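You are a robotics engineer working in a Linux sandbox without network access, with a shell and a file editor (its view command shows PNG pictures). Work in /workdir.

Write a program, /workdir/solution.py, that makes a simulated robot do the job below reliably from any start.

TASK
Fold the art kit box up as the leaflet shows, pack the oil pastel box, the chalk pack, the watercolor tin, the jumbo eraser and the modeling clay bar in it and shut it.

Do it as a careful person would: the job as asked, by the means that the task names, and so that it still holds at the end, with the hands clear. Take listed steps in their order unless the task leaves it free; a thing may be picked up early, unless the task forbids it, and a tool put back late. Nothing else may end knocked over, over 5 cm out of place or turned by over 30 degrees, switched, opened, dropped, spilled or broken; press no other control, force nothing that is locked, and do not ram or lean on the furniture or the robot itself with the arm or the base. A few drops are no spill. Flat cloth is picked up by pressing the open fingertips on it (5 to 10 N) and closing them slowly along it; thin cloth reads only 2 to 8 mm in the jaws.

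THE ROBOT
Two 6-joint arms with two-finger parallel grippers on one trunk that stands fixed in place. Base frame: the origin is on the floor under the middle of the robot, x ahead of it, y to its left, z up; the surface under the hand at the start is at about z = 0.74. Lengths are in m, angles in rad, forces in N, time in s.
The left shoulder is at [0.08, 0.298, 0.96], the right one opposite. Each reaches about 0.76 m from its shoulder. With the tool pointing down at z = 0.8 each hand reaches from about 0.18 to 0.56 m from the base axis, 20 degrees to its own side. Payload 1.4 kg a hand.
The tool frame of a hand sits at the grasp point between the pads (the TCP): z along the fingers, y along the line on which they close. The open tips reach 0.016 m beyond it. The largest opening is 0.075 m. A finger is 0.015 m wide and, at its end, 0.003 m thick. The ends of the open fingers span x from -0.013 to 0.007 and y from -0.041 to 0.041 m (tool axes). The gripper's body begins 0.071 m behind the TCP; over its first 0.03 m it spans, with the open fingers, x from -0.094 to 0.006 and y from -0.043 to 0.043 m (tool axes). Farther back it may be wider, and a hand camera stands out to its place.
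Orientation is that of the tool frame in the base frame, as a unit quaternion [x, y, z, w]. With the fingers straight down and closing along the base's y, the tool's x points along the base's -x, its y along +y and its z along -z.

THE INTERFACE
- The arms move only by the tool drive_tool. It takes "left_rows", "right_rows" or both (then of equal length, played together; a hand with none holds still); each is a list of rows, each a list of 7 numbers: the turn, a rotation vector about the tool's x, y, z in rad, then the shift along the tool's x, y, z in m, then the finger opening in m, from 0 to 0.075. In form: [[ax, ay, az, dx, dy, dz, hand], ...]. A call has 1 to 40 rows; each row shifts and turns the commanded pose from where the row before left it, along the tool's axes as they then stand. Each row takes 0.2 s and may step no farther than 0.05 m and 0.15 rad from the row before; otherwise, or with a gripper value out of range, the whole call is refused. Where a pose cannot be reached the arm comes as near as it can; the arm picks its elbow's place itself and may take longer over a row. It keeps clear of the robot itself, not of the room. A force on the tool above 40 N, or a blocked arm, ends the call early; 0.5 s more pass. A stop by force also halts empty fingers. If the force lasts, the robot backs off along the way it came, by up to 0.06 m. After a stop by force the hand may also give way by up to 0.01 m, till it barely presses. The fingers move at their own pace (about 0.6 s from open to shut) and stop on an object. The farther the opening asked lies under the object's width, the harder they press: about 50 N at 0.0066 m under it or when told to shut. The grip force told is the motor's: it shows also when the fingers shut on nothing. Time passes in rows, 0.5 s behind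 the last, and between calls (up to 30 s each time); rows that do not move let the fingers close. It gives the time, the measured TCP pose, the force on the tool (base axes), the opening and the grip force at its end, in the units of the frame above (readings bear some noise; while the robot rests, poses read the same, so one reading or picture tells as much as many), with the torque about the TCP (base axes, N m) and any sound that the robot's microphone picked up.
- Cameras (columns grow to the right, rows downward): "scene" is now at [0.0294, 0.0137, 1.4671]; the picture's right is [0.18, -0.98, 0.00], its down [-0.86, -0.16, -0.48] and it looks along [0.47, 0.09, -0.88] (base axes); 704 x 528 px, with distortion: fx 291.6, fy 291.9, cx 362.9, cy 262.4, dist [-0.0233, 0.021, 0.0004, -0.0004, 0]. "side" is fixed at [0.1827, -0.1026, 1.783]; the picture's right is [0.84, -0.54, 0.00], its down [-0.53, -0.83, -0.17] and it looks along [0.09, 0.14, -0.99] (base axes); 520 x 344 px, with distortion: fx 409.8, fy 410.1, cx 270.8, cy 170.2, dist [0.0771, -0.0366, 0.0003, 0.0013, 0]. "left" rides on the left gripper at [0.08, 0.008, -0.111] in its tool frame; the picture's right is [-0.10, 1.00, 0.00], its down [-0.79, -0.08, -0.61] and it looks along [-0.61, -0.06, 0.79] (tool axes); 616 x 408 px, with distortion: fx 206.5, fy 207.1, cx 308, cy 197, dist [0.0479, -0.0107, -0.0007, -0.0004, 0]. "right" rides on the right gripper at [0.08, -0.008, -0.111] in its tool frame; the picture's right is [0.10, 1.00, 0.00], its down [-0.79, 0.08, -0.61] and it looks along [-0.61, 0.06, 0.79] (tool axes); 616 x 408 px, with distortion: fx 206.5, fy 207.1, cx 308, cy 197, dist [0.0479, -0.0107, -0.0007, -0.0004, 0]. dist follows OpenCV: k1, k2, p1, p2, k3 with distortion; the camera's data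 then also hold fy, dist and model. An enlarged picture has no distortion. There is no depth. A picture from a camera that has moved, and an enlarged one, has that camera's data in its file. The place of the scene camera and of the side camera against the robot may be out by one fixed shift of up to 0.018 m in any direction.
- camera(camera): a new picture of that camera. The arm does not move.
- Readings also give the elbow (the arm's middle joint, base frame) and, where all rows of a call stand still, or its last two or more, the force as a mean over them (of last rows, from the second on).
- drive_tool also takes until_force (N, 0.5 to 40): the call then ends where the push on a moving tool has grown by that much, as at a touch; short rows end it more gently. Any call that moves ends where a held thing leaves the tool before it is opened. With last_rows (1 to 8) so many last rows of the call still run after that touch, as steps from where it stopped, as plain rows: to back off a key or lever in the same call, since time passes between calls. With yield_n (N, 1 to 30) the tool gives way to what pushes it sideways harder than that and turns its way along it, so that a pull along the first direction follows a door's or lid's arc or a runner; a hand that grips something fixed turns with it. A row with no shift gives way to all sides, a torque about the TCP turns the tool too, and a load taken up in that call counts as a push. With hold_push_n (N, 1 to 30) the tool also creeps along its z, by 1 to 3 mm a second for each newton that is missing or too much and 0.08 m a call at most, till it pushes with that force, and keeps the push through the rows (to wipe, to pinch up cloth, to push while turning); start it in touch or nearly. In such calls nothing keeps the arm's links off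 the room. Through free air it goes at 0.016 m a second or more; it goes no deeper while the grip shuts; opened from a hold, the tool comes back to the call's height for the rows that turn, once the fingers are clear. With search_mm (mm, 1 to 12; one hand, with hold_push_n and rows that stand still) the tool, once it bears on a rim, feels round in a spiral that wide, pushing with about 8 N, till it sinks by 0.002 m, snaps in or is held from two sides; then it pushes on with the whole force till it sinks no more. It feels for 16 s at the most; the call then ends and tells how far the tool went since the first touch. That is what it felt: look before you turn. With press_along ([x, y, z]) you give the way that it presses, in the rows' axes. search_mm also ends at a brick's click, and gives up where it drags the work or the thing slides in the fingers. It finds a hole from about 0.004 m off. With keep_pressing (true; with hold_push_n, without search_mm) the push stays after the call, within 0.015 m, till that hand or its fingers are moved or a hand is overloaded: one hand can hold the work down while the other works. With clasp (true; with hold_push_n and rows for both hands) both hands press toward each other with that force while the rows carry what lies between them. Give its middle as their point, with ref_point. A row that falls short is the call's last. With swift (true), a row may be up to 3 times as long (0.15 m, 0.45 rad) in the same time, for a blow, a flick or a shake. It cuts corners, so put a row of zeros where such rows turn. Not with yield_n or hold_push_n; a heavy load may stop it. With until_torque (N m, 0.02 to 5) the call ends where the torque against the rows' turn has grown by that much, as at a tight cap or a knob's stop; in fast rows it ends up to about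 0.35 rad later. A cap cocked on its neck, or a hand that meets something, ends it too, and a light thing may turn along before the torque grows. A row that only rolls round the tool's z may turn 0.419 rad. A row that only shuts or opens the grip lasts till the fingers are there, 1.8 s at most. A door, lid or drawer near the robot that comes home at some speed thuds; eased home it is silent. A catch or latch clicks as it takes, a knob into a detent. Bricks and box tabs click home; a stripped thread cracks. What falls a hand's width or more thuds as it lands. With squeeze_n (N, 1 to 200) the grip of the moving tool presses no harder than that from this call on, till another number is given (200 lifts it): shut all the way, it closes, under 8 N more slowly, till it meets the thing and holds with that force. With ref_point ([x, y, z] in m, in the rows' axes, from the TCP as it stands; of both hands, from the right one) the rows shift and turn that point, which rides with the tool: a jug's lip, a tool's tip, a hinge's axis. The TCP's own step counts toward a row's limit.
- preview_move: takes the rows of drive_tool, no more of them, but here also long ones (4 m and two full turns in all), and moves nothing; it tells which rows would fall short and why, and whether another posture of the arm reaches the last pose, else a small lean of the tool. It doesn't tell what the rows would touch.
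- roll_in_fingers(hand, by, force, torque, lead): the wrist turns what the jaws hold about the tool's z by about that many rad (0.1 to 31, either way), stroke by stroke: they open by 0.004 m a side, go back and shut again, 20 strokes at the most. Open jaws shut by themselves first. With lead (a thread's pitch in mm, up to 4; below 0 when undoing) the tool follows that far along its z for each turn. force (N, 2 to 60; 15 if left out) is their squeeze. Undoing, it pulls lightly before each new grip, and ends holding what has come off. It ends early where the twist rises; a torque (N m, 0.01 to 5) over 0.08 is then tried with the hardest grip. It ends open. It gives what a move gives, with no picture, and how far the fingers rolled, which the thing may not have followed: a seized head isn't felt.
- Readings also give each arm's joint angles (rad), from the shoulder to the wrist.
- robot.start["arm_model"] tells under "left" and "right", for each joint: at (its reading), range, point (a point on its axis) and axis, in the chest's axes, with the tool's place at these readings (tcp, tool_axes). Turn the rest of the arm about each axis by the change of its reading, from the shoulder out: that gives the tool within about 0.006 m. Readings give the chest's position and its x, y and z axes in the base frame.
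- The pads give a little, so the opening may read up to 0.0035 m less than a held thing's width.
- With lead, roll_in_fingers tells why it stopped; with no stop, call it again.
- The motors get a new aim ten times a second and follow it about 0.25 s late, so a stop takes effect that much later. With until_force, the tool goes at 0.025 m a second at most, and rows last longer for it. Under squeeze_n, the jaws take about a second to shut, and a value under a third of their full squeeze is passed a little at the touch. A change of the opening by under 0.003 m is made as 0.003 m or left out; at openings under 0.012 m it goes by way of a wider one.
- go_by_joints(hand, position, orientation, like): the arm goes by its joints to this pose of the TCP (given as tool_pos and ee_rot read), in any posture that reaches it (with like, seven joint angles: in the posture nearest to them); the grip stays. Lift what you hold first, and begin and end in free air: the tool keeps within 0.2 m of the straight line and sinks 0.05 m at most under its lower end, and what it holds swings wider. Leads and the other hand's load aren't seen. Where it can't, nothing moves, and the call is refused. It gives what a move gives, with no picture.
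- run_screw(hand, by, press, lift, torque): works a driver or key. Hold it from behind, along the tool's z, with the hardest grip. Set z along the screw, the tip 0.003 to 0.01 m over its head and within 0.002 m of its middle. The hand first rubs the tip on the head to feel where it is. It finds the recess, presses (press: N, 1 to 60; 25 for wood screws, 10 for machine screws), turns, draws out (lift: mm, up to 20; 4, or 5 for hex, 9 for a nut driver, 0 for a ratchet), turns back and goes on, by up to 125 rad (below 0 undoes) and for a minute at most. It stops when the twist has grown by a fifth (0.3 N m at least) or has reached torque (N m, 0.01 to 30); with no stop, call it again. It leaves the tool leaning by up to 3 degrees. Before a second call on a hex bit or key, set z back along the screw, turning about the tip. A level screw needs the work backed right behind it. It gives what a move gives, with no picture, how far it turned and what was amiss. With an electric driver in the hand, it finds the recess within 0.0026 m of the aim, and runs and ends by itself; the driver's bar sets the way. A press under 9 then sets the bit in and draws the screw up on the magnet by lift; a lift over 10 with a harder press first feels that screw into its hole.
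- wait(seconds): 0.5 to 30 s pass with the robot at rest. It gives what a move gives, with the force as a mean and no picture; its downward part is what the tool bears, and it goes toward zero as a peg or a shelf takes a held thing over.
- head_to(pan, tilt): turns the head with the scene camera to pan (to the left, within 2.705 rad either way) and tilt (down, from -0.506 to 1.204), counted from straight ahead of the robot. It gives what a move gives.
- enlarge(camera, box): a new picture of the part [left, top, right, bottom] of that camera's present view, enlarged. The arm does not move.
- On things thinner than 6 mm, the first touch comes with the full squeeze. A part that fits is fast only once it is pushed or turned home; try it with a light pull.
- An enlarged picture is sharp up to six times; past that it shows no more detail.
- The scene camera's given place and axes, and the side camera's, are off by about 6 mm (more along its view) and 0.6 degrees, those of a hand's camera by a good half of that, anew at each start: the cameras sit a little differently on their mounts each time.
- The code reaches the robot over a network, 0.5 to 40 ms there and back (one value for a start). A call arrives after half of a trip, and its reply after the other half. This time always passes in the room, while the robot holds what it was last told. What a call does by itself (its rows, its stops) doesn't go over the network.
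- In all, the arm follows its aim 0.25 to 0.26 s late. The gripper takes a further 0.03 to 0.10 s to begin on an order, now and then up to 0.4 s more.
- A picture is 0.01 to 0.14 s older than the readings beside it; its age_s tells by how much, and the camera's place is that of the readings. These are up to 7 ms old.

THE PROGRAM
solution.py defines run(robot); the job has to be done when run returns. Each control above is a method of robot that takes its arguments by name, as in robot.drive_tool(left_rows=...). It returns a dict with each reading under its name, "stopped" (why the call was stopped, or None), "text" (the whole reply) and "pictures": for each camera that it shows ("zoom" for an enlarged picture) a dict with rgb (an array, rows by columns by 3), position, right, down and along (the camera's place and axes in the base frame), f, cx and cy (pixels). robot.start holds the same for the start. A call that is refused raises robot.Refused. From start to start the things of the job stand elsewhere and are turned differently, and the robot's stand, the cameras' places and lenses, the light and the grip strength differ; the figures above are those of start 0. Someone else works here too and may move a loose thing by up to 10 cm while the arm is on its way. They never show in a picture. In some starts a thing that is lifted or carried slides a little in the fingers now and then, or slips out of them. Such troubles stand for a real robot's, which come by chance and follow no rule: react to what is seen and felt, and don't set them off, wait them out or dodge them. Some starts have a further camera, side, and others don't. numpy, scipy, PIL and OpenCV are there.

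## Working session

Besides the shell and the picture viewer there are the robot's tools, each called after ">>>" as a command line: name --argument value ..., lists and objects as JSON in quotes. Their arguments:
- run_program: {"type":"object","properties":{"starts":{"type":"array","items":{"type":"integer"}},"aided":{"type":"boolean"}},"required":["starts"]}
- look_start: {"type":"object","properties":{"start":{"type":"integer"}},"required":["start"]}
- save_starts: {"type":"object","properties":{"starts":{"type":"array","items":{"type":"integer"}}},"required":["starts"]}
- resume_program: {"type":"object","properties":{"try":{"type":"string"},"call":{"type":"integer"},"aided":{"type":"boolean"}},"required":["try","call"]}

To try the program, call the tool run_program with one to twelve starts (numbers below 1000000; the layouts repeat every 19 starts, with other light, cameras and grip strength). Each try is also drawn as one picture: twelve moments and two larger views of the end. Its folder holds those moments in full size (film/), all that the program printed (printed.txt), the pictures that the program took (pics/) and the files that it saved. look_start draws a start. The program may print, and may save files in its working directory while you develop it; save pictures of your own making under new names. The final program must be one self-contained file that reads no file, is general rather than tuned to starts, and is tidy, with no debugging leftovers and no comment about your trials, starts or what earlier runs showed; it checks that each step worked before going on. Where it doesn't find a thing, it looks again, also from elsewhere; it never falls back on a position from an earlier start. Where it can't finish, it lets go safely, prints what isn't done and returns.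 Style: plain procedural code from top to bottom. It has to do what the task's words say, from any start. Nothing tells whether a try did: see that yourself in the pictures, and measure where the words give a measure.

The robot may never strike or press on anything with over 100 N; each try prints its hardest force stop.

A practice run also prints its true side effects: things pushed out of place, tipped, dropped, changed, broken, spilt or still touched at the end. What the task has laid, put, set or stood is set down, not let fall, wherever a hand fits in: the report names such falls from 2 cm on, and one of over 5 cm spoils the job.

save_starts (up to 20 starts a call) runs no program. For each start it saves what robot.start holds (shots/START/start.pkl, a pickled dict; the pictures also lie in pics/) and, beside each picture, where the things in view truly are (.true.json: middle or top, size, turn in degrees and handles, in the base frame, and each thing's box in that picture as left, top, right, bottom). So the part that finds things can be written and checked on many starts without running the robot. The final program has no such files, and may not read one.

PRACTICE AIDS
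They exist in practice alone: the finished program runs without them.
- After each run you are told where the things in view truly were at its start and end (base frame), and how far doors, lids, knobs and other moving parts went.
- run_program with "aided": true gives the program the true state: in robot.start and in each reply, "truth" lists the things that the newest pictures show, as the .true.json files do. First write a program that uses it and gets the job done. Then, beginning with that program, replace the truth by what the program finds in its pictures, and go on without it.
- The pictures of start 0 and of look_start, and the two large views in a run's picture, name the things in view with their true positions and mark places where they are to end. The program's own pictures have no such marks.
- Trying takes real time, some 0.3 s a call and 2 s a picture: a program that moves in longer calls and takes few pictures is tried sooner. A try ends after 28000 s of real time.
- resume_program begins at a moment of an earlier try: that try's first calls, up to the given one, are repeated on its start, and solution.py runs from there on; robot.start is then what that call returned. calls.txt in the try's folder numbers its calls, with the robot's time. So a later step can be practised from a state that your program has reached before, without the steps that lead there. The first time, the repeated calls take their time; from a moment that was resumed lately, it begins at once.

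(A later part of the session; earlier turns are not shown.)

```bash
cd /workdir && cat src/b_box.py src/e_fold.py
```

```text
# ---------------------------------------------------------------- the box
# Box frame: origin under the middle of the floor, u along the front wall and away from the robot,
# v toward the front wall, z up. Lengths in this frame are in mm.

CARD = 3.0
SIDE_U, FRONT_V, EAR_V, WALL = 111.2, 91.6, 88.2, 53.1


def mirrored(half):
    return half + [(-u, v) for u, v in half[::-1]]


def blank():
    """Panels of the flat blank: name -> (parent, point on the crease, way out from it, outline)."""
    panels = {
        'floor': (None, (0, 0), U, mirrored([(111.2, -91.6), (111.2, 91.6)])),
        'front': ('floor', (0, 91.6), V, mirrored([(112, 91.6), (112, 144.7)])),
        'top': ('front', (0, 144.7), V, mirrored([(108.5, 144.7), (108.5, 151.1)])),
        'inner': ('top', (0, 151.1), V, mirrored([(108.3, 151.1), (105.5, 201.3), (78, 201.3), (76.5, 204.3),
                                                  (45.5, 204.3), (44, 201.3)])),
        'back': ('floor', (0, -91.6), -V, mirrored([(111, -144.8), (111, -91.6)])),
        'lid': ('back', (0, -144.8), -V, mirrored([(107, -317.5), (107, -144.8)])),
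        'flap': ('lid', (0, -317.5), -V, mirrored([(90.3, -361.7), (102, -317.5)]))}
    for side, s in (('far', 1), ('near', -1)):
        wall = [(111.2, -88.2), (163.8, -88.2), (163.8, 88.2), (111.2, 88.2)]
        wing = [(107, -310), (151.5, -293), (151.5, -200), (139, -177), (127, -161), (117, -154), (107, -151)]
        ear = [(114.5, 88.2), (162.3, 88.2), (162.3, 127), (152, 147.5), (114.5, 147.5)]
        panels[side] = ('floor', (s * 111.2, 0), s * U, [(s * u, v) for u, v in wall])
        panels[side + ' wing'] = ('lid', (s * 107, 0), s * U, [(s * u, v) for u, v in wing])
        for end, e in (('front', 1), ('back', -1)):
            panels[f'{side} {end}'] = (side, (0, e * 88.2), e * V, [(s * u, e * v) for u, v in ear])
    return panels


PANELS = blank()


def panel_frames(angles):
    """For crease angles in degrees: where each panel has gone from the flat blank, in the box frame."""
    frames = {}
    for name, (parent, point, out, _) in PANELS.items():
        R = turn(int(out[0] != 0), np.radians(angles.get(name, 0)) * (out[1] - out[0]))
        hinge = np.array([*point, CARD / 2])
        frames[name] = frames[parent] @ pose(R, hinge - R @ hinge) if parent else np.eye(4)
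    return frames


def inside(outline, points):
    a = np.array(outline, float)
    b = np.roll(a, -1, 0)
    u, v = points[..., :1], points[..., 1:2]
    spans = (a[:, 1] > v) != (b[:, 1] > v)
    cut = a[:, 0] + (v - a[:, 1]) * (b[:, 0] - a[:, 0]) / (b[:, 1] - a[:, 1] + 1e-9)
    return (spans & (u < cut)).sum(-1) % 2 == 1


def panel_points(name, step=8):
    a = np.array(PANELS[name][3], float)
    grid = np.mgrid[a[:, 0].min() + 1:a[:, 0].max():step, a[:, 1].min() + 1:a[:, 1].max():step].reshape(2, -1).T
    rim = [np.linspace(p, q, int(np.linalg.norm(q - p) / step) + 2) for p, q in zip(a, np.roll(a, -1, 0))]
    flat = np.concatenate([grid[inside(a, grid)], *rim])
    return np.c_[flat, np.full(len(flat), CARD / 2)]


PANEL_POINTS = {name: panel_points(name) for name in PANELS}



def blank_map():
    """Which panel covers each square millimetre of the flat blank, or -1."""
    grid = np.mgrid[-400:400, -400:400].transpose(1, 2, 0) + 0.5
    return np.max([np.where(inside(panel[3], grid), k, -1) for k, panel in enumerate(PANELS.values())], 0)


BLANK_MAP = blank_map()


def panel_at(points):
    cell = np.clip(points[..., :2] + 400, 0, 799).astype(int)
    return BLANK_MAP[cell[..., 0], cell[..., 1]]


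def rim_points(step=5):
    """Points on the panels' outlines: place, outward direction, panel, and the panel beyond (-1 at a cut edge)."""
    rows = []
    for k, (_, _, _, outline) in enumerate(PANELS.values()):
        a = np.array(outline, float)
        for p, q in zip(a, np.roll(a, -1, 0)):
            count, out = int(np.linalg.norm(q - p) / step), unit([q[1] - p[1], p[0] - q[0]])
            out = -out if inside(a, (p + q) / 2 + out) else out
            rows += [(*(p + (i + 0.5) / count * (q - p)), CARD / 2, *out, 0, k) for i in range(count)]
    rows = np.array(rows)
    return rows[:, :3], rows[:, 3:6], rows[:, 6].astype(int), panel_at(rows[:, :3] + 1.2 * rows[:, 3:6])


RIM, RIM_OUT, RIM_PANEL, RIM_BEYOND = rim_points()

# ---------------------------------------------------------------- folding

def pad(point, out, along, lean, slant, yaw=0, w=75, force=(0, 0, 0), other=(0, 0, 0)):
    """The pad of the finger on the side `out` at a point. The tool's x lies about along `along`;
    the wrist leans by `lean` toward `out` and by `slant` toward `along`."""
    out, along = swing(yaw, out, along), swing(yaw, along, -out)
    down = swing(slant, -Z, -along)
    R = axes(swing(lean, down, -out), swing(slant, along, -Z))
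    return stop(point, R, w, force, np.sign(R[:, 1] @ out), other)


def press_on(hand, spot, R, force):
    """Set the shut fingers gently on a spot and lean on it."""
    spot = spot + S['floor'][hand] * Z
    move(hand, *[stop(spot + z * Z, R) for z in (9, 6.5, 4, 1.5, -1)], stop(spot, R, force=force))
    return lambda f: stop(spot, R, force=f)


def plan_stroke(after, ways, spots, force, step=30, sweeps=(), in_line=False):
    """Of these ways (cost, hand, stops) take the best, while the other hand holds the box on one of the spots.
    `after` holds the angles that the creases should keep."""
    tops = [(*thing['slot'], CARD + thing['size'][2], 0) for name, thing in SUPPLIES.items() if name in S['packed'] and thing['squeeze'] > 10]
    spots, force = (tops, force * 10 / np.linalg.norm(force)) if tops else (spots, force)
    cloud = box_cloud(*[S['angles'] | angles for angles in ({}, *sweeps)])
    cost, hand, stops, spot, R = choose(ways, spots, force, cloud, in_line)
    return dict(action=make_stroke, cost=cost, hand=hand, stops=stops, spot=spot, R=R, force=force, step=step, after=after)


def shifted(stops, mm):
    """All stops of a stroke, so much higher."""
    return {stage: [dict(p, T=raised(p, mm)['T']) for p in path] for stage, path in stops.items()}


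def make_stroke(hand, stops, spot, R, force, step, **_):
    holder = OTHER[hand]
    travel({hand: stops['near'][0], holder: stop(spot + 12 * Z, R)})
    held = stop(spot + S['floor'][holder] * Z, R, force=force)
    rehearse(*[{hand: stops[stage], holder: [held]} for stage in ('land', 'push', 'fold', 'seat') if stage in stops])
    hold = press_on(holder, spot, R, force * Z)
    if 'land' in stops:
        move(hand, *stops['land'], step=3)
    if 'feel' in stops:
        move(hand, *stops['feel'], rest=1)
        off = np.clip(fingertip(hand)[2] - S['floor'][hand], -8, 8)
        S['floor'][hand] += off / 2
        stops = shifted(stops, off)
    go({hand: stops['push'], holder: [hold(force * Z), hold(force)]}, step)
    move(hand, *stops['fold'], step=step)
    for p in stops.get('seat', []):
        move(hand, p, step=8, rest=3)
    go({hand: stops['leave'], holder: [hold(force * [0.5, 0.5, 1]), hold(force * Z)]})
    move(holder, hold(0 * Z), raised(hold(0 * Z), 10))


def lift_ways(out, hinge, length, places, radial, tangential, top):
    """Ways to catch the edge of a flat panel with the tip of a pad and bend it up by `top` degrees."""
    def stops(hand, along, place, slant):
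        def at(angle, force=(0, 0, 0), off=0, up=0):
            point = (hinge + off) * out + place * np.cross(Z, out) + length * swing(angle, out)
            return pad(point + (up + S['floor'][hand]) * Z, out, along, 6, slant, 12 * np.sign(slant), 75, force)

        def pushing(angle, share=1):
            return at(angle, share * (min(0.2 + angle / 18, 1) * tangential * swing(angle + 90, out)
                                      - radial * swing(angle, out)))

        return dict(near=[at(0, off=9, up=12)], land=[at(0, off=9, up=-1.5)], feel=[at(0, -5 * Z, off=9)],
                    push=[at(0, -2 * Z, off=3, up=-1), at(0, -2 * Z - radial * out, up=-1)],
                    fold=[pushing(a) for a in np.linspace(0, top, 8)[1:]],
                    leave=[pushing(0.7 * top, 0.4), at(top / 2), at(top / 2, off=10)])

    return [(abs(slant - 4) / 25 + abs(place) / 100, hand, stops(hand, s * np.cross(Z, out), place, slant))
            for hand in HANDS for s in (1, -1) for place in places for slant in (8, 15, -8)]


def side_stops(hand, out, along, v, slant, now):
    """A pad catches the edge of a side wall, which stands at `now` degrees, and presses it nearly flat on the floor."""
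    edge = 52.6
    height = edge * np.sin(np.radians(now))
    depth = min(height, 12)

    def at(angle, force=(0, 0, 0), off=0, up=0, w=75):
        radius = edge - (depth + 2) * (angle > 90)
        point = (SIDE_U + off) * out + v * V + radius * swing(angle, out) - depth * (angle <= 90) * Z
        return pad(point + (up + S['floor'][hand]) * Z, out, along, 6, slant, 12 * np.sign(slant), w, force)

    def pushing(angle, radial, tangential):
        force = tangential * swing(angle + 90, out) - radial * swing(angle, out)
        return at(angle, force, up=2 * (angle > 90), w=np.interp(angle, [75, 120], [75, 34]))

    down = 2 * Z * (height <= depth)
    return dict(near=[at(now, off=9, up=12)], land=[at(now, off=9, up=-1.5)],
                push=[at(now, -down, off=3, up=-1), at(now, -down / 2 - 5 * out, up=-1)],
                fold=[pushing(a, np.clip(5 / np.tan(np.radians(a)), 1.5, 8), min(1 + (a - now) / 4, 5.3))
                      for a in np.r_[now + 8:124:12]]
                + [pushing(133, 2, 6.5), pushing(141, 3, 11), pushing(149, 3, 15)] + [pushing(156, 3, 17)] * 35,
                leave=[pushing(135, 1, 5), pushing(110, 0, 2), at(80, w=40), at(80, off=12, up=5, w=40)])


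def floor_spots(out, depths, widths=(-30, 0, 30)):
    """Spots on the box's floor, so far toward `out`; the farther, the better."""
    return [(*(d * out + w * np.cross(Z, out) + CARD * Z), (max(depths) - d) / 200 + abs(w) / 100)
            for d in depths for w in widths]


def plan_side(side):
    out, now = U if side == 'far' else -U, S['angles'][side]
    if now < 6:
        return plan_stroke({side: 14}, lift_ways(out, SIDE_U, 52.6, (-60, -30, 0, 30, 60), 9.5, 5.5, 42),
                           floor_spots(out, (-45, -10, 25), range(-60, 61, 20)), 6 * out - 18 * Z, in_line=True)
    ways = [(abs(slant - 4) / 25 + abs(v) / 100, hand, side_stops(hand, out, along, v, slant, now))
            for hand in HANDS for along in (V, -V) for v in (-60, -30, 0, 30, 60) for slant in (8, 16, 24, -8, -16)]
    return plan_stroke({side: 86, side + ' front': -28, side + ' back': -28}, ways, floor_spots(out, (-70, -45, -20)), 3 * out - 14 * Z)


def ear_stops(out, end, along, lean, slant, roll):
    """The outer finger sweeps the ear in, the inner one takes over, and both pinch it against its wall."""
    R = axes(swing(lean, swing(slant, -Z, -along), -out), swing(roll, swing(slant, along, -Z), out))
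    middle = 103 + 12 * np.tan(np.radians(lean))
    lead = 5 + 20 * np.tan(np.radians(45 - slant)) if along @ end > 0 else 6

    def at(u, v, z, w, push=0, angle=0):
        return stop(u * out + (v + lead) * end + z * Z, R, w, push * swing(angle, -out, -end))

    return dict(near=[at(126, 126, 65, 70)], push=[at(126, 126, 20, 70), at(100, 128, 18, 60)],
                fold=[at(84, 130, 18, 56, 1), at(68, 126, 18, 46, 1.2, 25), at(56, 112, 20, 38, 1.2, 55),
                      at(50, 82, 24, 38, 1.2, 90), at(54, 112, 24, 42), at(62, 140, 24, 50), at(118, 140, 26, 66),
                      at(116, 116, 28, 70, 1, 60), at(113, 92, 32, 72, 1.5, 80),
                      at(112, 75, 32, 68, 1.5, 90), at(middle, 58, 31, 55, 1.2, 90),
                      at(middle, 48, 30, 35, 0.6, 90)] + [at(middle, 48, 30, 17)] * 3,
                leave=[at(middle, 58, 30, 55), at(111, 80, 32, 70), at(112, 102, 34, 72), at(112, 106, 78, 72)])


def plan_ear(ear):
    out, end = U if 'far' in ear else -U, V if 'front' in ear else -V
    ways = [(max(5 - lean, 0) / 10 + max(lean - 5, 0) / 20 + abs(roll) / 25 + abs(tilt - (30 if s > 0 else 10)) / 20, hand,
             ear_stops(out, end, s * end, lean, s * tilt, roll))
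            for hand in HANDS for s in (1, -1) for lean in (0, -8, 8, -16, 16) for tilt in (25, 15, 35, 5, -5)
            for roll in (0, -15, 15)]
    spots = [(*(u * out + v * end + CARD * Z), np.hypot(u, v) / 150) for u in (-50, 0) for v in (-50, -10)]
    return plan_stroke({ear: 83}, ways, spots, -12 * Z, 15)


def inner_wall(u, front, top, inner, radius):
    """A point on the inner wall, so far from its crease."""
    return (u * U + FRONT_V * V + CARD / 2 * Z + WALL * swing(front, V) + 6.4 * swing(front + top, V)
            + radius * swing(front + top + inner, V))


def crease_stops(hand, along, u, slant):
    """The jaws slip over the inner wall; one fingertip holds the front wall down while they bend its top crease."""
    _, v, z = inner_wall(u, *[S['angles'][name] for name in ('front', 'top', 'inner')], 50.2) - FRONT_V * V
    now, length = np.degrees(np.arctan2(z, v)), np.hypot(v, z)

    def edge(angle, depth, lean, w, radial=0, tangential=0, off=0):
        point = u * U + (FRONT_V + off) * V + length * swing(angle, V) - depth * swing(lean, Z, V)
        force = tangential * swing(angle + 90, V) - radial * swing(angle, V)
        return pad(point + S['floor'][hand] * Z, V, along, lean, slant, 0, w, force)

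    def wall(angle, radius, lean, w, down=0, up=0):
        point = u * U + FRONT_V * V + radius * swing(angle, V) + (CARD + up + S['floor'][hand]) * Z
        return pad(point, -V, along, -lean, slant, 0, w, -down * Z)

    return dict(near=[edge(now, -2, 6, 60, off=10)], land=[edge(now, 12, 6, 60, off=10)],
                push=[edge(now, 12, 6, 60, off=3), edge(now, 12, 6, 60, 3)],
                fold=[edge(now + 12, 12, 14, 60, 4, 2.5), edge(now / 2 + 38, 14, 14, 60, 2, 2.7), edge(62, 14, 10, 56, 1, 2.7)]
                + [edge(80, 14, 6, 50, 0.5, 2.7)] * 8 + [edge(55, 18, 20, 50, 0, 1), edge(29, 22, 38, 50)]
                + [wall(53, 42, 38, 42), wall(37, 42, 37, 34, 1), wall(27, 42, 28, 30, 4), wall(14, 42, 13, 26, 7),
                   wall(0, 43, 0, 22, 10), wall(0, 48, 0, 11, 10)] + [wall(0, 53, 0, 0, 9)] * 3 + [wall(0, 53, -22, 0, 9)] * 8,
                leave=[wall(0, 53, 0, 0, 5), wall(0, 48, 4, 25, 2), wall(0, 42, 8, 55, up=8), wall(0, 42, 8, 55, up=85)])


def raise_stops(hand, along, u, slant):
    """A pad against the creased top of the front wall stands that wall up."""
    now = [S['angles'][name] for name in ('front', 'top', 'inner')]
    outside = max(inner_wall(u, *now, r)[1] for r in (0, 53)) + 10

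    def at(v, z, force=(0, 0, 0)):
        return pad([u, v, z + S['floor'][hand]], V, along, 5, slant, 0, 75, force)

    def pushing(angle, inward):
        _, v, z = inner_wall(u, angle, 0, 0, -6.4)
        return at(v + 1.5 + 15 / np.tan(np.radians(angle)) * (angle > 85), max(z - 17, 3), max(2 - angle / 30, 0) * Z - inward * V)

    first = max(now[0] + 8, 22)
< truncated lines 283-293 >
...ong, lean, slant, 0, w, [0, -push, -down], [0, *other])

    free = at(105, 27, 0, 34)
    return dict(near=[at(180, 58, 50, 54)], push=[at(180, 33, 50, 54), at(164, 33, 50, 54)],
                fold=[at(135, 32, 50, 54, 0, (-1.5, -0.3)), at(110, 31, 50, 54, 0, (-2, -1.5)),
                      at(93, 29, 51, 54, 5, (-1.5, -1.5)), at(93, 29, 41, 53, 4, (-0.5, -4)),
                      at(93, 28, 31, 52, 2.5, (0, -6.5)), at(93, 27, 18, 47, 3, (3, -8.5)),
                      at(93, 26, 3, 38, 7, (5, -8)), at(100, 25, -14, 34, 9, (7.5, -7)),
                      at(99, 25, -14, 22, 9, (8, -7)), at(94, 25, -12, 8, 1, down=8), at(94, 25, -12, 8, 1, down=8)],
                seat=[at(97, 25, -17, 12, 1, down=10), at(100, 26, -21, 15, 1, down=12), at(103, 27, -25, 18, 1, down=14), at(105, 27, -25, 22, 1, down=14), at(106, 27, -25, 26, 1, down=8)],
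                leave=[at(107, 27, -15, 32), free, raised(free, 55), raised(free, 90)])


def plan_front(_):
    def ways(stops, slants):
        return [(abs(slant) / 20 + abs(u) / 60, hand, stops(hand, along, u, slant))
                for hand in HANDS for along in (U, -U) for u in (-25, 0, 25) for slant in slants]

    front, top = S['angles']['front'], S['angles']['top']
    if on_panel('inner', (0, 201))[2] < 13:
        return plan_stroke(dict(front=10, top=4, inner=3), lift_ways(V, FRONT_V, 109.7, (-25, 0, 25), 9, 3, 44),
                           floor_spots(V, (-20, 5, 30)), 5 * V - 18 * Z, in_line=True)
    if top < 30:
        return plan_stroke(dict(front=10, top=54, inner=3), ways(crease_stops, (0, 8, -8, 16, -16)),
                           floor_spots(V, (-50, -25, 0)), 2 * V - 16 * Z, 15)
    if front < 30:
        return plan_stroke(dict(front=43, top=55, inner=3), ways(raise_stops, (0, 10, -10, 20, -20)),
                           floor_spots(V, (-60, -40, -20)), 3 * V - 18 * Z, 15)
    return plan_stroke(LATCHED, ways(roll_stops, (0, 10, -10, 20, -20)), floor_spots(V, (-65, -45)), 2 * V - 18 * Z, 15)


def on_panel(name, point, **angles):
    """Where a point (u, v) of the flat blank has gone, with these creases at other angles than now."""
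    return carry(panel_frames(S['angles'] | angles)[name], [*point, CARD / 2])


def lid_stops(hand, along, u, slant, lean):
    """A pad goes under the flap and bends the lid up; then the jaws take the flap and draw the back wall after it."""
    def at(back, lid, w=75, push=0, pull=0, off=0, depth=26):
        angle = back + lid
        leaning = np.interp(angle, [20, 64, 90], [lean, 27, 4])
        edge = on_panel('flap', (u, -361.7), back=back, lid=lid)
        point = edge - depth * swing(max(angle, 90 - leaning), -V) - (1.5 + off) * swing(leaning, V)
        point[2] = max(point[2], 10) + S['floor'][hand]
        return pad(point, -V, along, leaning, slant, 0, w, push * swing(angle + 90, -V) + pull * swing(angle, -V))

    now = S['angles']['back'], S['angles']['lid']
    return dict(near=[at(*now, off=22, depth=-20)], push=[at(*now, off=22), at(*now, off=5)],
                fold=[at(*state, push=1.2) for state in np.linspace([now[0], now[1] + 8, 75], [8, 56, 30], 7)]
                + [at(8, 56, 0, 1)] * 4 + [at(*state, 0, 1, 7.5) for state in np.linspace([14, 52], [66, 24], 5)]
                + [at(66, 24, 0, 1, 7.5)] * 12,
                leave=[at(50, 26, 0, 0.3, 1), at(32, 28, 0)] + [at(32, 28, 50, off=22)] * 2 + [at(32, 28, 50, off=22, depth=-25)])


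def behind_lid(u, back, lid, along_lid, off=0):
    """A point behind the lid's outer face, so far from its hinge."""
    return on_panel('lid', (u, -144.8 - along_lid), back=back, lid=lid) - (1.5 + off) * swing(back + lid + 90, -V)


def back_stops(hand, along, u, slant, lean):
    """The shut fingers push the lid upright, come in low behind it, wedge the back wall up and press it home."""
    def at(v, z, push=0):
        return pad([u, v, z + S['floor'][hand]], -V, along, lean, slant, 0, 0, push * V)

    def on_lid(*place, push=0):
        return at(*behind_lid(u, *place)[1:], push)

    now = S['angles']['back'], S['angles']['lid']
    low = np.clip(WALL * np.sin(np.radians(now[0])) - 5, 8, 16)
    return dict(near=[on_lid(*now, 240, 30)], push=[on_lid(*now, 195, 30), on_lid(*now, 190, 10)],
                fold=[on_lid(*place, push=0.6) for place in ((32, 35, 190), (44, 46, 185), (46, 42, 125))]
                + [at(-155, 75, 0.6), at(-163, low + 6, 0.6), at(-150, low, 1), at(-135, low, 2), at(-120, low + 6, 4),
                   at(-108, 30, 5.5), at(-100, 36, 6.5)] + [at(-93, 40, 8.5)] * 32,
                leave=[at(-110, 34, 4), at(-150, 30), at(-205, 60), at(-250, 130)])


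def plan_back(_):
    spots = floor_spots(-V, (-55, -35, -10, 20))
    flat = max(S['angles'][name] for name in ('far wing', 'near wing', 'flap')) < 35
    if flat and on_panel('flap', (0, -361.7))[2] < 18:
        return plan_stroke(dict(back=4, lid=5), lift_ways(-V, FRONT_V, 270, (-40, 0, 40), 5, 1.3, 36), spots, -2 * V - 16 * Z)
    if flat and S['angles']['back'] < 13:
        ways = [(abs(slant) / 20 + abs(u) / 100 + (50 - lean) / 20, hand, lid_stops(hand, along, u, slant, lean))
                for hand in HANDS for along in (U, -U) for u in (-40, 0, 40) for slant in (0, 12, -12, 24, -24)
                for lean in (50, 40, 30)]
        return plan_stroke(dict(back=20, lid=23), ways, floor_spots(-V, (-5, 15, 40)), -20 * Z, sweeps=[dict(back=80, lid=12)])
    ways = [(abs(slant) / 20 + abs(u) / 60 + abs(45 - lean) / 10, hand, back_stops(hand, along, u, slant, lean))
            for hand in HANDS for along in (U, -U) for u in (-30, 0, 30) for slant in (0, 12, -12, 24, -24)
            for lean in (45, 38)]
    return plan_stroke(dict(back=42, lid=27), ways, spots, -3 * V - 20 * Z, sweeps=[dict(back=91, lid=a) for a in (0, 22)])


def lid_axes(**angles):
    """The direction from the lid's hinge to its flap, and the normal of its inner face."""
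    frame = panel_frames(S['angles'] | angles)['lid']
    return -frame[:3, 1], frame[:3, 2]


def wing_bend_stops(name, tilt, facing, first, last):
    """The jaws take a wing by its top corner and turn it about its crease."""
    out, (up, inward) = PANELS[name][2], lid_axes()
    root = on_panel('lid', (107 * out[0], -276 + tilt / 4))

    def at(tool, wing, w, back=0):
        along = swing(tool, out, inward)
        R = axes(-swing(tilt, up, along), facing * swing(tilt, along, -up))
        return stop(root + (27 - tilt / 15) * swing(wing, out, inward) - back * R[:, 2], R, w)

    now = S['angles'][name]
    first = max(first, now)
    return dict(near=[at(first, now, 50, 50)], push=[at(first, now, 50), at(first, now, 50)],
                fold=[at(first, (first + now) / 2, 20)] + [at(first, first, 0)] * 3
                + [at(a, a, 0) for a in np.linspace(first, last, 9)[1:]] + [at(last, last, 0)] * 10,
                leave=[at(a, a, 0) for a in np.linspace(last, 70, 4)] + [at(70, 70, 36)] * 2 + [at(70, 70, 36, 55)])


def wing_press_stops(name, tilt, facing, first):
    """The back of one finger pushes a wing upright by its edge; the hand, turned by `first` degrees at the start,
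    turns till the other finger is behind the lid, and they press the wing flat against the lid."""
    out, (up, inward) = PANELS[name][2], lid_axes()
    root = on_panel('lid', (107 * out[0], -279 + tilt / 4))

    def at(beyond, over, turned, w, push=0, lift=0):
        if turned > first:
            turned, w = first, np.interp(first, [26, 52, 78], [46, 40, 22])
        along = swing(turned, out, inward)
        R = axes(-swing(tilt, up, along), facing * swing(tilt, along, -up))
        point = root + beyond * out + over * inward + 6 * abs(R[:, 2] @ up) * along - lift * R[:, 2]
        return stop(point, R, w, -push * out, np.sign(R[:, 1] @ swing(turned + 90, out, inward)))

    return dict(near=[at(44, 27, 78, 20, lift=35)], push=[at(44, 27, 78, 20)],
                fold=[at(18, 26, 78, 20, 0.8), at(4, 26, 78, 24, 2), at(2, 25, 52, 40, 2.2), at(1, 25, 26, 46, 2.4),
                      at(-2, 25, 0, 44, 3), at(-13, 24, 0, 36, 5), at(-24, 19, 0, 25, 5.5), at(-29, 10, 0, 12, 3.5)]
                + [at(-29, 5, 0, 0, 1.5)] * 15,
                leave=[at(-26, 25, 0, 30), at(-10, 48, 0, 60), at(10, 55, 0, 70), at(25, 55, 0, 70, lift=40)])


def flap_stops(along, u, slant, low):
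    """The jaws take the flap and turn it about its crease, while the lid leans back to `low` degrees."""
    back, lid, now = (S['angles'][name] for name in ('back', 'lid', 'flap'))

    def at(flap, w, away=0):
        give = max(back + lid - low, 0) * np.clip((flap - now) / 55, 0, 1) / 2
        angles = dict(back=back - give, lid=lid - give, flap=flap)
        frame = panel_frames(S['angles'] | angles)['flap']
        R = axes(swing(slant, frame[:3, 1], -along), swing(slant, along, frame[:3, 1]))
        return stop(on_panel('flap', (u, -339), **angles) - away * R[:, 2], R, w)

    return dict(near=[at(now, 60, 50)], push=[at(now, 60), at(now, 60)],
                fold=[at(now, 0)] * 4 + [at(a, 0) for a in np.linspace(now, 118, 7)[1:]] + [at(118, 0)] * 12,
                leave=[at(85, 0), at(58, 0), at(58, 50), at(58, 50), at(58, 50, 50)])


def plan_wing(wing):
    out, spots = PANELS[wing][2], floor_spots(-V, (-10, 20, 50), (-50, 0, 50))
    if S['angles']['back'] < 30:
        return plan_back('back')
    if S['angles'][wing] < 55:
        ways = [(first / 60 + (130 - last) / 20, hand, wing_bend_stops(wing, tilt, facing, first, last))
                for hand in HANDS for tilt, facing in ((0, -1), (15, -1), (30, -1), (45, 1), (60, 1))
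                for first in (0, 20, 40) for last in (130, 120)]
        return plan_stroke({wing: 70}, ways, spots, -20 * Z, 20)
    ways = [(max(3 * (95 - S['angles'][wing]) - first, 0) / 15 + first / 200, hand, wing_press_stops(wing, tilt, facing, first))
            for hand in HANDS for tilt, facing in ((0, -1), (15, -1), (30, -1), (35, 1), (45, 1), (60, 1))
            for first in (78, 60, 40, 10)]
    return plan_stroke({wing: 99}, ways, spots, 2 * out - 20 * Z, 20)


def plan_flap(_):
    ways = [(abs(slant) / 20 + abs(u) / 50 + (low - 20) / 20, hand, flap_stops(along, u, slant, low))
            for hand in HANDS for along in (U, -U) for u in (-40, 0, 40) for slant in (0, 15, -15) for low in (50, 35, 20)]
    return plan_stroke(dict(back=5, lid=22, flap=58), ways, floor_spots(-V, (-50, -20, 10), (-50, 0, 50)), -12 * Z, 20)


def reopen_stops(hand, along, u, slant):
    """The shut fingers draw a lid that has sprung up back by its flap and lay it flat."""
    def at(back, lid, over, push=0):
        point = behind_lid(u, back, lid, 166, -3 - over) + S['floor'][hand] * Z
        return pad(point, V, along, 5, slant, 0, 0, -push * swing(back + lid + 90, -V))

    back, lid = S['angles']['back'], S['angles']['lid']
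    return dict(near=[raised(at(back, lid, 62), 15)], push=[at(back, lid, 62)],
                fold=[at(0.7 * back, 0.8 * lid, 30, 0.5), at(0.35 * back, 0.7 * lid, 15, 0.8), at(2, 0.5 * lid, 3, 1)] + [at(0, 3, 0, 1.5)] * 8,
                leave=[at(5, 25, 5), at(25, 35, 25), at(25, 35, 65)])


def shut_stops(hand, along, u, slant):
    """The upper finger raises the lid, bears on it near its hinge till the back wall is up, and slides on to its middle."""
    def at(back, lid, along_lid, push=0, off=0, lean=45, w=52, slide=0):
        point = behind_lid(u, back, lid, along_lid, off) + S['floor'][hand] * Z
        return pad(point, V, along, -lean, slant, 0, w, push * (swing(back + lid + 90, -V) + slide * swing(back + lid, -V)))

    def bearing(lid, push, off=0):
        return at(89, lid, 100, push, off, np.interp(lid, [58, 90], [40, 27]), 0, 0.3)

    back, lid = S['angles']['back'], S['angles']['lid']
    return dict(near=[at(back, lid, 205, off=21, lean=32)], push=[at(back, lid, 172, off=21, lean=38), at(back, lid, 165, off=8, lean=40)],
                fold=[at(b, a, d, f, 3) for b, a, d, f in ((30, 35, 165, 0.4), (48, 47, 160, 0.6), (52, 44, 100, 0.8), (58, 42, 38, 2),
                                                           (74, 44, 36, 3), (90, 48, 36, 4.4), (90, 56, 38, 5))],
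                slide=[at(90, 58, 48, 4.6, 1, 42, 34, 0.6), at(90, 60, 70, 3.4, 0, 40, 0, 0.7), at(90, 62, 104, 2.4, 0, 40, 0, 0.7)],
                dip=[bearing(66, 2.8)], sweep=[bearing(66, 3), bearing(66, 3.4), bearing(66, 3.8)],
                down=[bearing(70, 4.8), bearing(75, 6.5), bearing(82, 9), bearing(88, 10.5)],
                home=[bearing(89, 10)] * 2 + [bearing(93, 9)],
                leave=[bearing(91, 0), bearing(90, 0, 50)])


def guide_stops(hand, along, u, slant):
    """The fingers back the front wall; then the back of one guides the flap in behind that wall."""
    def at(v, z, w=0, lean=22, push=0):
        return pad([u, v, z + S['floor'][hand]], -V, along, -lean, slant, 0, w, -push * V)

    return dict(near=[at(115, 75, 0, 40)], push=[at(115, 42, 0, 40), at(99, 42, 0, 40), at(98, 42, 0, 40, 0.8)],
                fold=[at(96, 42, 0, 40, push) for push in (0.8, 0.8, 0.8, 1.2, 1.8, 2.2, 2.4)],
                slide=[at(95, 42, 0, 40, push) for push in (3.4, 2.6, 1.6)],
                dip=[at(130, 50, 0, 40), at(135, 102, 68)],
                sweep=[at(105, 96, 68), at(89, 86, 68, push=1.4), at(75, 80, 68, push=2.7)],
                down=[at(74, 66, 68, push=2.9), at(74, 57, 68, push=2.9), at(75, 57, 68, push=2.8), at(77, 58, 68, push=2.4)],
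                home=[at(85, 84, 68, push=0.8), at(112, 90, 68)], leave=[at(120, 110, 68)])


def plan_shut(_):
    """Shut the lid; first open one that has sprung up again, and make up for a wing or flap that has come unfolded."""
    def ways(hand, stops, places):
        return [(abs(slant) / 20 + abs(u) / 40, hand, stops(hand, along, u, slant))
                for along in (U, -U) for u in places for slant in (0, 12, -12, 24, -24)]

    wing = min(('far wing', 'near wing'), key=S['angles'].get)
    if S['angles']['lid'] > 38:
        return plan_stroke(dict(back=12, lid=28), ways('right', reopen_stops, (-20, 0, 20)), floor_spots(V, (40, 60), (-50, 0, 50)), V - 14 * Z, 15)
    if S['angles'][wing] < 84:
        return plan_wing(wing)
    if S['angles']['flap'] < 48:
        return plan_flap('flap')
    right = reachable(ways('right', shut_stops, (-20, 0, 20)))[0]
    u = in_box(carry(right[2]['push'][0]['T'], TIP))[0]
    left = reachable(ways('left', guide_stops, (u,)))[0]
    return dict(action=shut, cost=right[0] + left[0], right=right[2], left=left[2], after=dict(back=88, lid=94, flap=86))


def shut(right, left, **_):
    travel({'right': right['near'][0], 'left': left['near'][0]})
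    rehearse(*[{'right': right[stage], 'left': left[stage]} for stage in ('push', 'fold', 'slide', 'dip', 'sweep', 'down')])
    for stage, step, rest in (('push', 15, 0), ('fold', 15, 0), ('slide', 10, 0), ('dip', 12, 2), ('sweep', 6, 2), ('down', 3, 5), ('home', 6, 4), ('leave', 15, 0)):
        go({'right': right[stage], 'left': left[stage]}, step, rest)
```

```bash
cd /workdir && grep -n "preview" runs/105_start9/calls.txt | head -5 | cut -c1-300; cat dev/ld.py; cat dev/guardfit3.py | head -80; cat dev/dry.py
```

```text
1:1 0.1 s preview_move
11:11 10.8 s preview_move
14:14 17.0 s preview_move
17:17 20.4 s preview_move
20:20 24.4 s preview_move
# load the src files with a start-9 calibration, for offline planning
import sys, numpy as np
exec(''.join(open(f'/workdir/src/{n}.py').read() for n in ('a_arm', 'b_box', 'c_move', 'd_see', 'e_fold', 'f_pack', 'g_main')))
np.set_printoptions(precision=2, suppress=True, linewidth=200)
def ints(a): return '[' + ' '.join(f'{x:.0f}' for x in a) + ']'
S['offset'] = {h: np.zeros(6) for h in HANDS}
S['sag'] = {h: np.radians([0, 0.1, 0.1, 0.5, 0, 0]) for h in HANDS}
S['packed'] = set(); S['supplies'] = {}; S['leaflet'] = pose(np.eye(3), [0.9, 0, 0.74]); S['leaflet width'] = 0.4
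S['failures'] = 0; S['dice'] = np.random.default_rng(0)
S['floor'] = {'left': 0, 'right': 0}
def place(x, y, a): S['box'] = pose(turn(2, np.radians(a)), [x, y, 0.74])
DONE = {'far': 90, 'near': 90, 'far front': 90, 'near front': 90, 'far back': 83, 'near back': 83, 'front': 90, 'top': 82, 'inner': 98}
S['angles'] = {n: 0 for n in PANELS} | DONE
import pickle, time, copy, glob
def load_views(d):
    V = pickle.load(open(d + '/views.pkl', 'rb'))
    for v in V:
        v['rgb'] = cv2.imdecode(v['png'], 1); v['light'] = np.log(v['rgb'].mean(2, dtype=np.float32) + 20)
    return V
def load_log(d): return pickle.load(open(d + '/log.pkl', 'rb'))
def drawn(v, box, row, eye, w=None):
    fr = frames_for(row); seen = np.flatnonzero(np.any(rim_in_sight(box, fr, eye, np.arange(len(RIM))), 0)); sp, ways = rim_pixels(v, box, fr, eye, seen)
    c = contrast(v, sp, ways, 2); ok = in_picture(v, sp); im = cv2.resize(v['rgb'], None, fx=2, fy=2, interpolation=cv2.INTER_CUBIC)
    for p, k in zip(sp[ok], c[ok]): cv2.circle(im, (int(p[0] * 2), int(p[1] * 2)), 2, (0, 255, 0) if k > 0.3 else (255, 0, 0), -1)
    return im
sys.path.insert(0, '/workdir/dev'); from viz import montage
__name__='x'
exec(open('/workdir/dev/guardfit2.py').read())
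from scipy.optimize import minimize
sys.path.insert(0,'dev'); import kin
# add the older data
rows=[(dict(left=Q['left'][i],right=Q['right'][i]),dict(left=W['left'][i],right=W['right'][i]),hit[i]) for i in range(len(hit))]
for TL,Ts,w,t in pickle.load(open('runs/015_start9/prev.pkl','rb')):
    m=re.search(r"\(row (\d+): the arm would meet the other arm; short by ([\d.]+) m",t)
    if m and int(m[1])>1 and t.startswith('right'):
        i=int(m[1])-1; T=Ts[i].copy(); d=Ts[1][:3,3]-Ts[0][:3,3]; T[:3,3]-=d/0.007*float(m[2]); rows.append((dict(left=joints_for('left',TL),right=joints_for('right',T)),dict(left=w[0],right=w[1]),True))
Q={h:np.array([x[0][h] for x in rows]) for h in HANDS}; W={h:np.array([x[1][h] for x in rows]) for h in HANDS}; hit=np.array([x[2] for x in rows]); print(hit.sum(),len(hit))
n0=(MIRROR>0).sum(); P0=np.r_[BALLS[:n0],[(1,-85,12,80,22,1),(1,-50,15,95,22,1),(1,30,10,74,20,1),(1,-40,20,20,30,1),(0,-40,55,-62,10,1),(0,-44,0,-80,28,0),(2,-20,25,0,40,1),(2,-60,20,215,35,1),(0,62,0,-117,12,0)]]
def links(h,q):
    points,_,T=chain(h,q); R1,pitch=turn(2,SIGN[h][0]*q[...,0]),np.cumsum(q[...,1:4],-1)
    return np.stack([T]+[pose(R1@turn(1,pitch[...,k-1]),points[...,k,:]) for k in (3,2,1)],-3)
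idx=np.r_[np.arange(len(P0)),np.flatnonzero(P0[:,5]>0)]; mir=np.r_[np.ones(len(P0)),-np.ones(len(idx)-len(P0))]
F={h:links(h,Q[h])[:,P0[idx,0].astype(int)] for h in HANDS}; N=len(hit)
def gaps(P):
    c={}
    for h in HANDS:
        a=np.broadcast_to(P[idx,:3],(N,len(idx),3)).copy(); a[...,1]=(a[...,1]+(P0[idx,5]==2)*W[h][:,None]*500)*mir
        c[h]=np.einsum('nkij,nkj->nki',F[h][...,:3,:3],a)+F[h][...,:3,3]*1000
    d=np.sqrt(np.maximum((c['left']**2).sum(2)[:,:,None]+(c['right']**2).sum(2)[:,None]-2*c['left']@c['right'].transpose(0,2,1),1e-6)); r=P[idx,3]
    return d-r[:,None]-r+8,d,c
def f(p,k):
    P=p.reshape(-1,4).copy(); P[P0[:,5]==0,1]=0; G,d,c=gaps(P); m=G.min((1,2)); E=np.exp(-(G-m[:,None,None])/k); s=E.sum((1,2)); g=m; Wt=E/s[:,None,None]
    wgt=np.where(g>0,2.5*hit,1.0); L=(wgt*2*25*(np.sqrt(1+g*g/25)-1)).sum(); dg=wgt*2*g/np.sqrt(1+g*g/25); Wt=Wt*dg[:,None,None]
    A=Wt/d; gl=A.sum(2)[...,None]*c['left']-A@c['right']; gr=A.sum(1)[...,None]*c['right']-A.transpose(0,2,1)@c['left']
    gp=np.einsum('nkij,nki->kj',F['left'][...,:3,:3],gl)+np.einsum('nkij,nki->kj',F['right'][...,:3,:3],gr); gp[:,1]*=mir
    out=np.zeros_like(P); np.add.at(out,idx,np.c_[gp,-Wt.sum((0,2))-Wt.sum((0,1))]); out[P0[:,5]==0,1]=0
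    e=P-P0[:,1:5]; lam=np.where(np.arange(len(P0))<3,20,0.6)[:,None]
    return L+(lam*e*e).sum(),(out+2*lam*e).ravel()
p=P0[:,1:5].ravel().copy(); m=0*p; v=0*p
for it in range(500):
    L,g=f(p,1.5 if it<300 else 0.5); m=0.9*m+0.1*g; v=0.99*v+0.01*g*g; p-=(0.6 if it<350 else 0.15)*m/np.sqrt(v/(1-0.99**(it+1))+1e-6); p[3::4]=np.maximum(p[3::4],3)
P=p.reshape(-1,4); P[P0[:,5]==0,1]=0; G=gaps(P)[0]; g=G.min((1,2)); print(L,np.percentile(g[hit],[0,2,10,50,90,98,100]),np.percentile(g[~hit],[0,2,10,50]))
use=np.bincount(idx[np.array(np.unravel_index(G.reshape(N,-1).argmin(1),G.shape[1:]))[:,hit].ravel()],minlength=len(P0))
for a,b,u in zip(P0,P,use): print((int(a[0]),*[int(round(x)) for x in b],int(a[5])),u,end='; ')
# dry run of the planning from the calibrated state of each layout
exec(open('/workdir/dev/ld.py').read())
print = lambda *a: sys.stdout.write(' '.join(str(x) for x in a) + '\n')
DIRS = {}
for d in sorted(glob.glob('/workdir/runs/10[34]_*')):
    if not d.endswith('start20'): DIRS[int(d.split('start')[1]) % 19] = d
def load_layout(n):
    L = load_log(DIRS[n]); e = next((e for e in L if 'S' in e and e['S'].get('supplies')), L[-1])
    S.clear(); S.update(copy.deepcopy(e['S'])); S.setdefault('first x', S['box'][0, 3]); return L
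def xya(B): return f"({B[0,3]:.3f} {B[1,3]:.3f} {np.degrees(np.arctan2(B[1,0], B[0,0])):.0f})"
def dry(least, planner, where):
    moves = 0; s = ''
    for _ in range(12):
        names = [n for n in least if S['angles'][n] < least[n]]
        if not names: break
        t = time.time()
        try: plan, goal = best_plan(planner, names, where, moves)
        except Trouble: return s + ' FAIL'
        t = time.time() - t
        if goal is None: S['angles'] = S['angles'] | plan['after']; moves = 0; s += f" {list(plan['after'].items())[0]} {plan.get('hand', ' ')[0]}{plan["cost"]:.1f} {ints(in_box(carry(plan["stops"]["push"][-1]["T"], plan["stops"]["push"][-1]["at"]))[:2]) if "stops" in plan else ""}{ints(plan["spot"][:2]) if "spot" in plan else ""} {t:.0f}s;"
        else: S['box'] = goal; moves += 1; s += f" ->{xya(goal)} {t:.0f}s;"
    return s
if __name__ == '__main__' and len(sys.argv) > 1:
    for n in map(int, sys.argv[1:]):
        load_layout(n); print(n, xya(S['box']), len(S['supplies']), dry({'far': 76, 'near': 76}, plan_side, FOLDING_PLACE).replace("'", ''))
```

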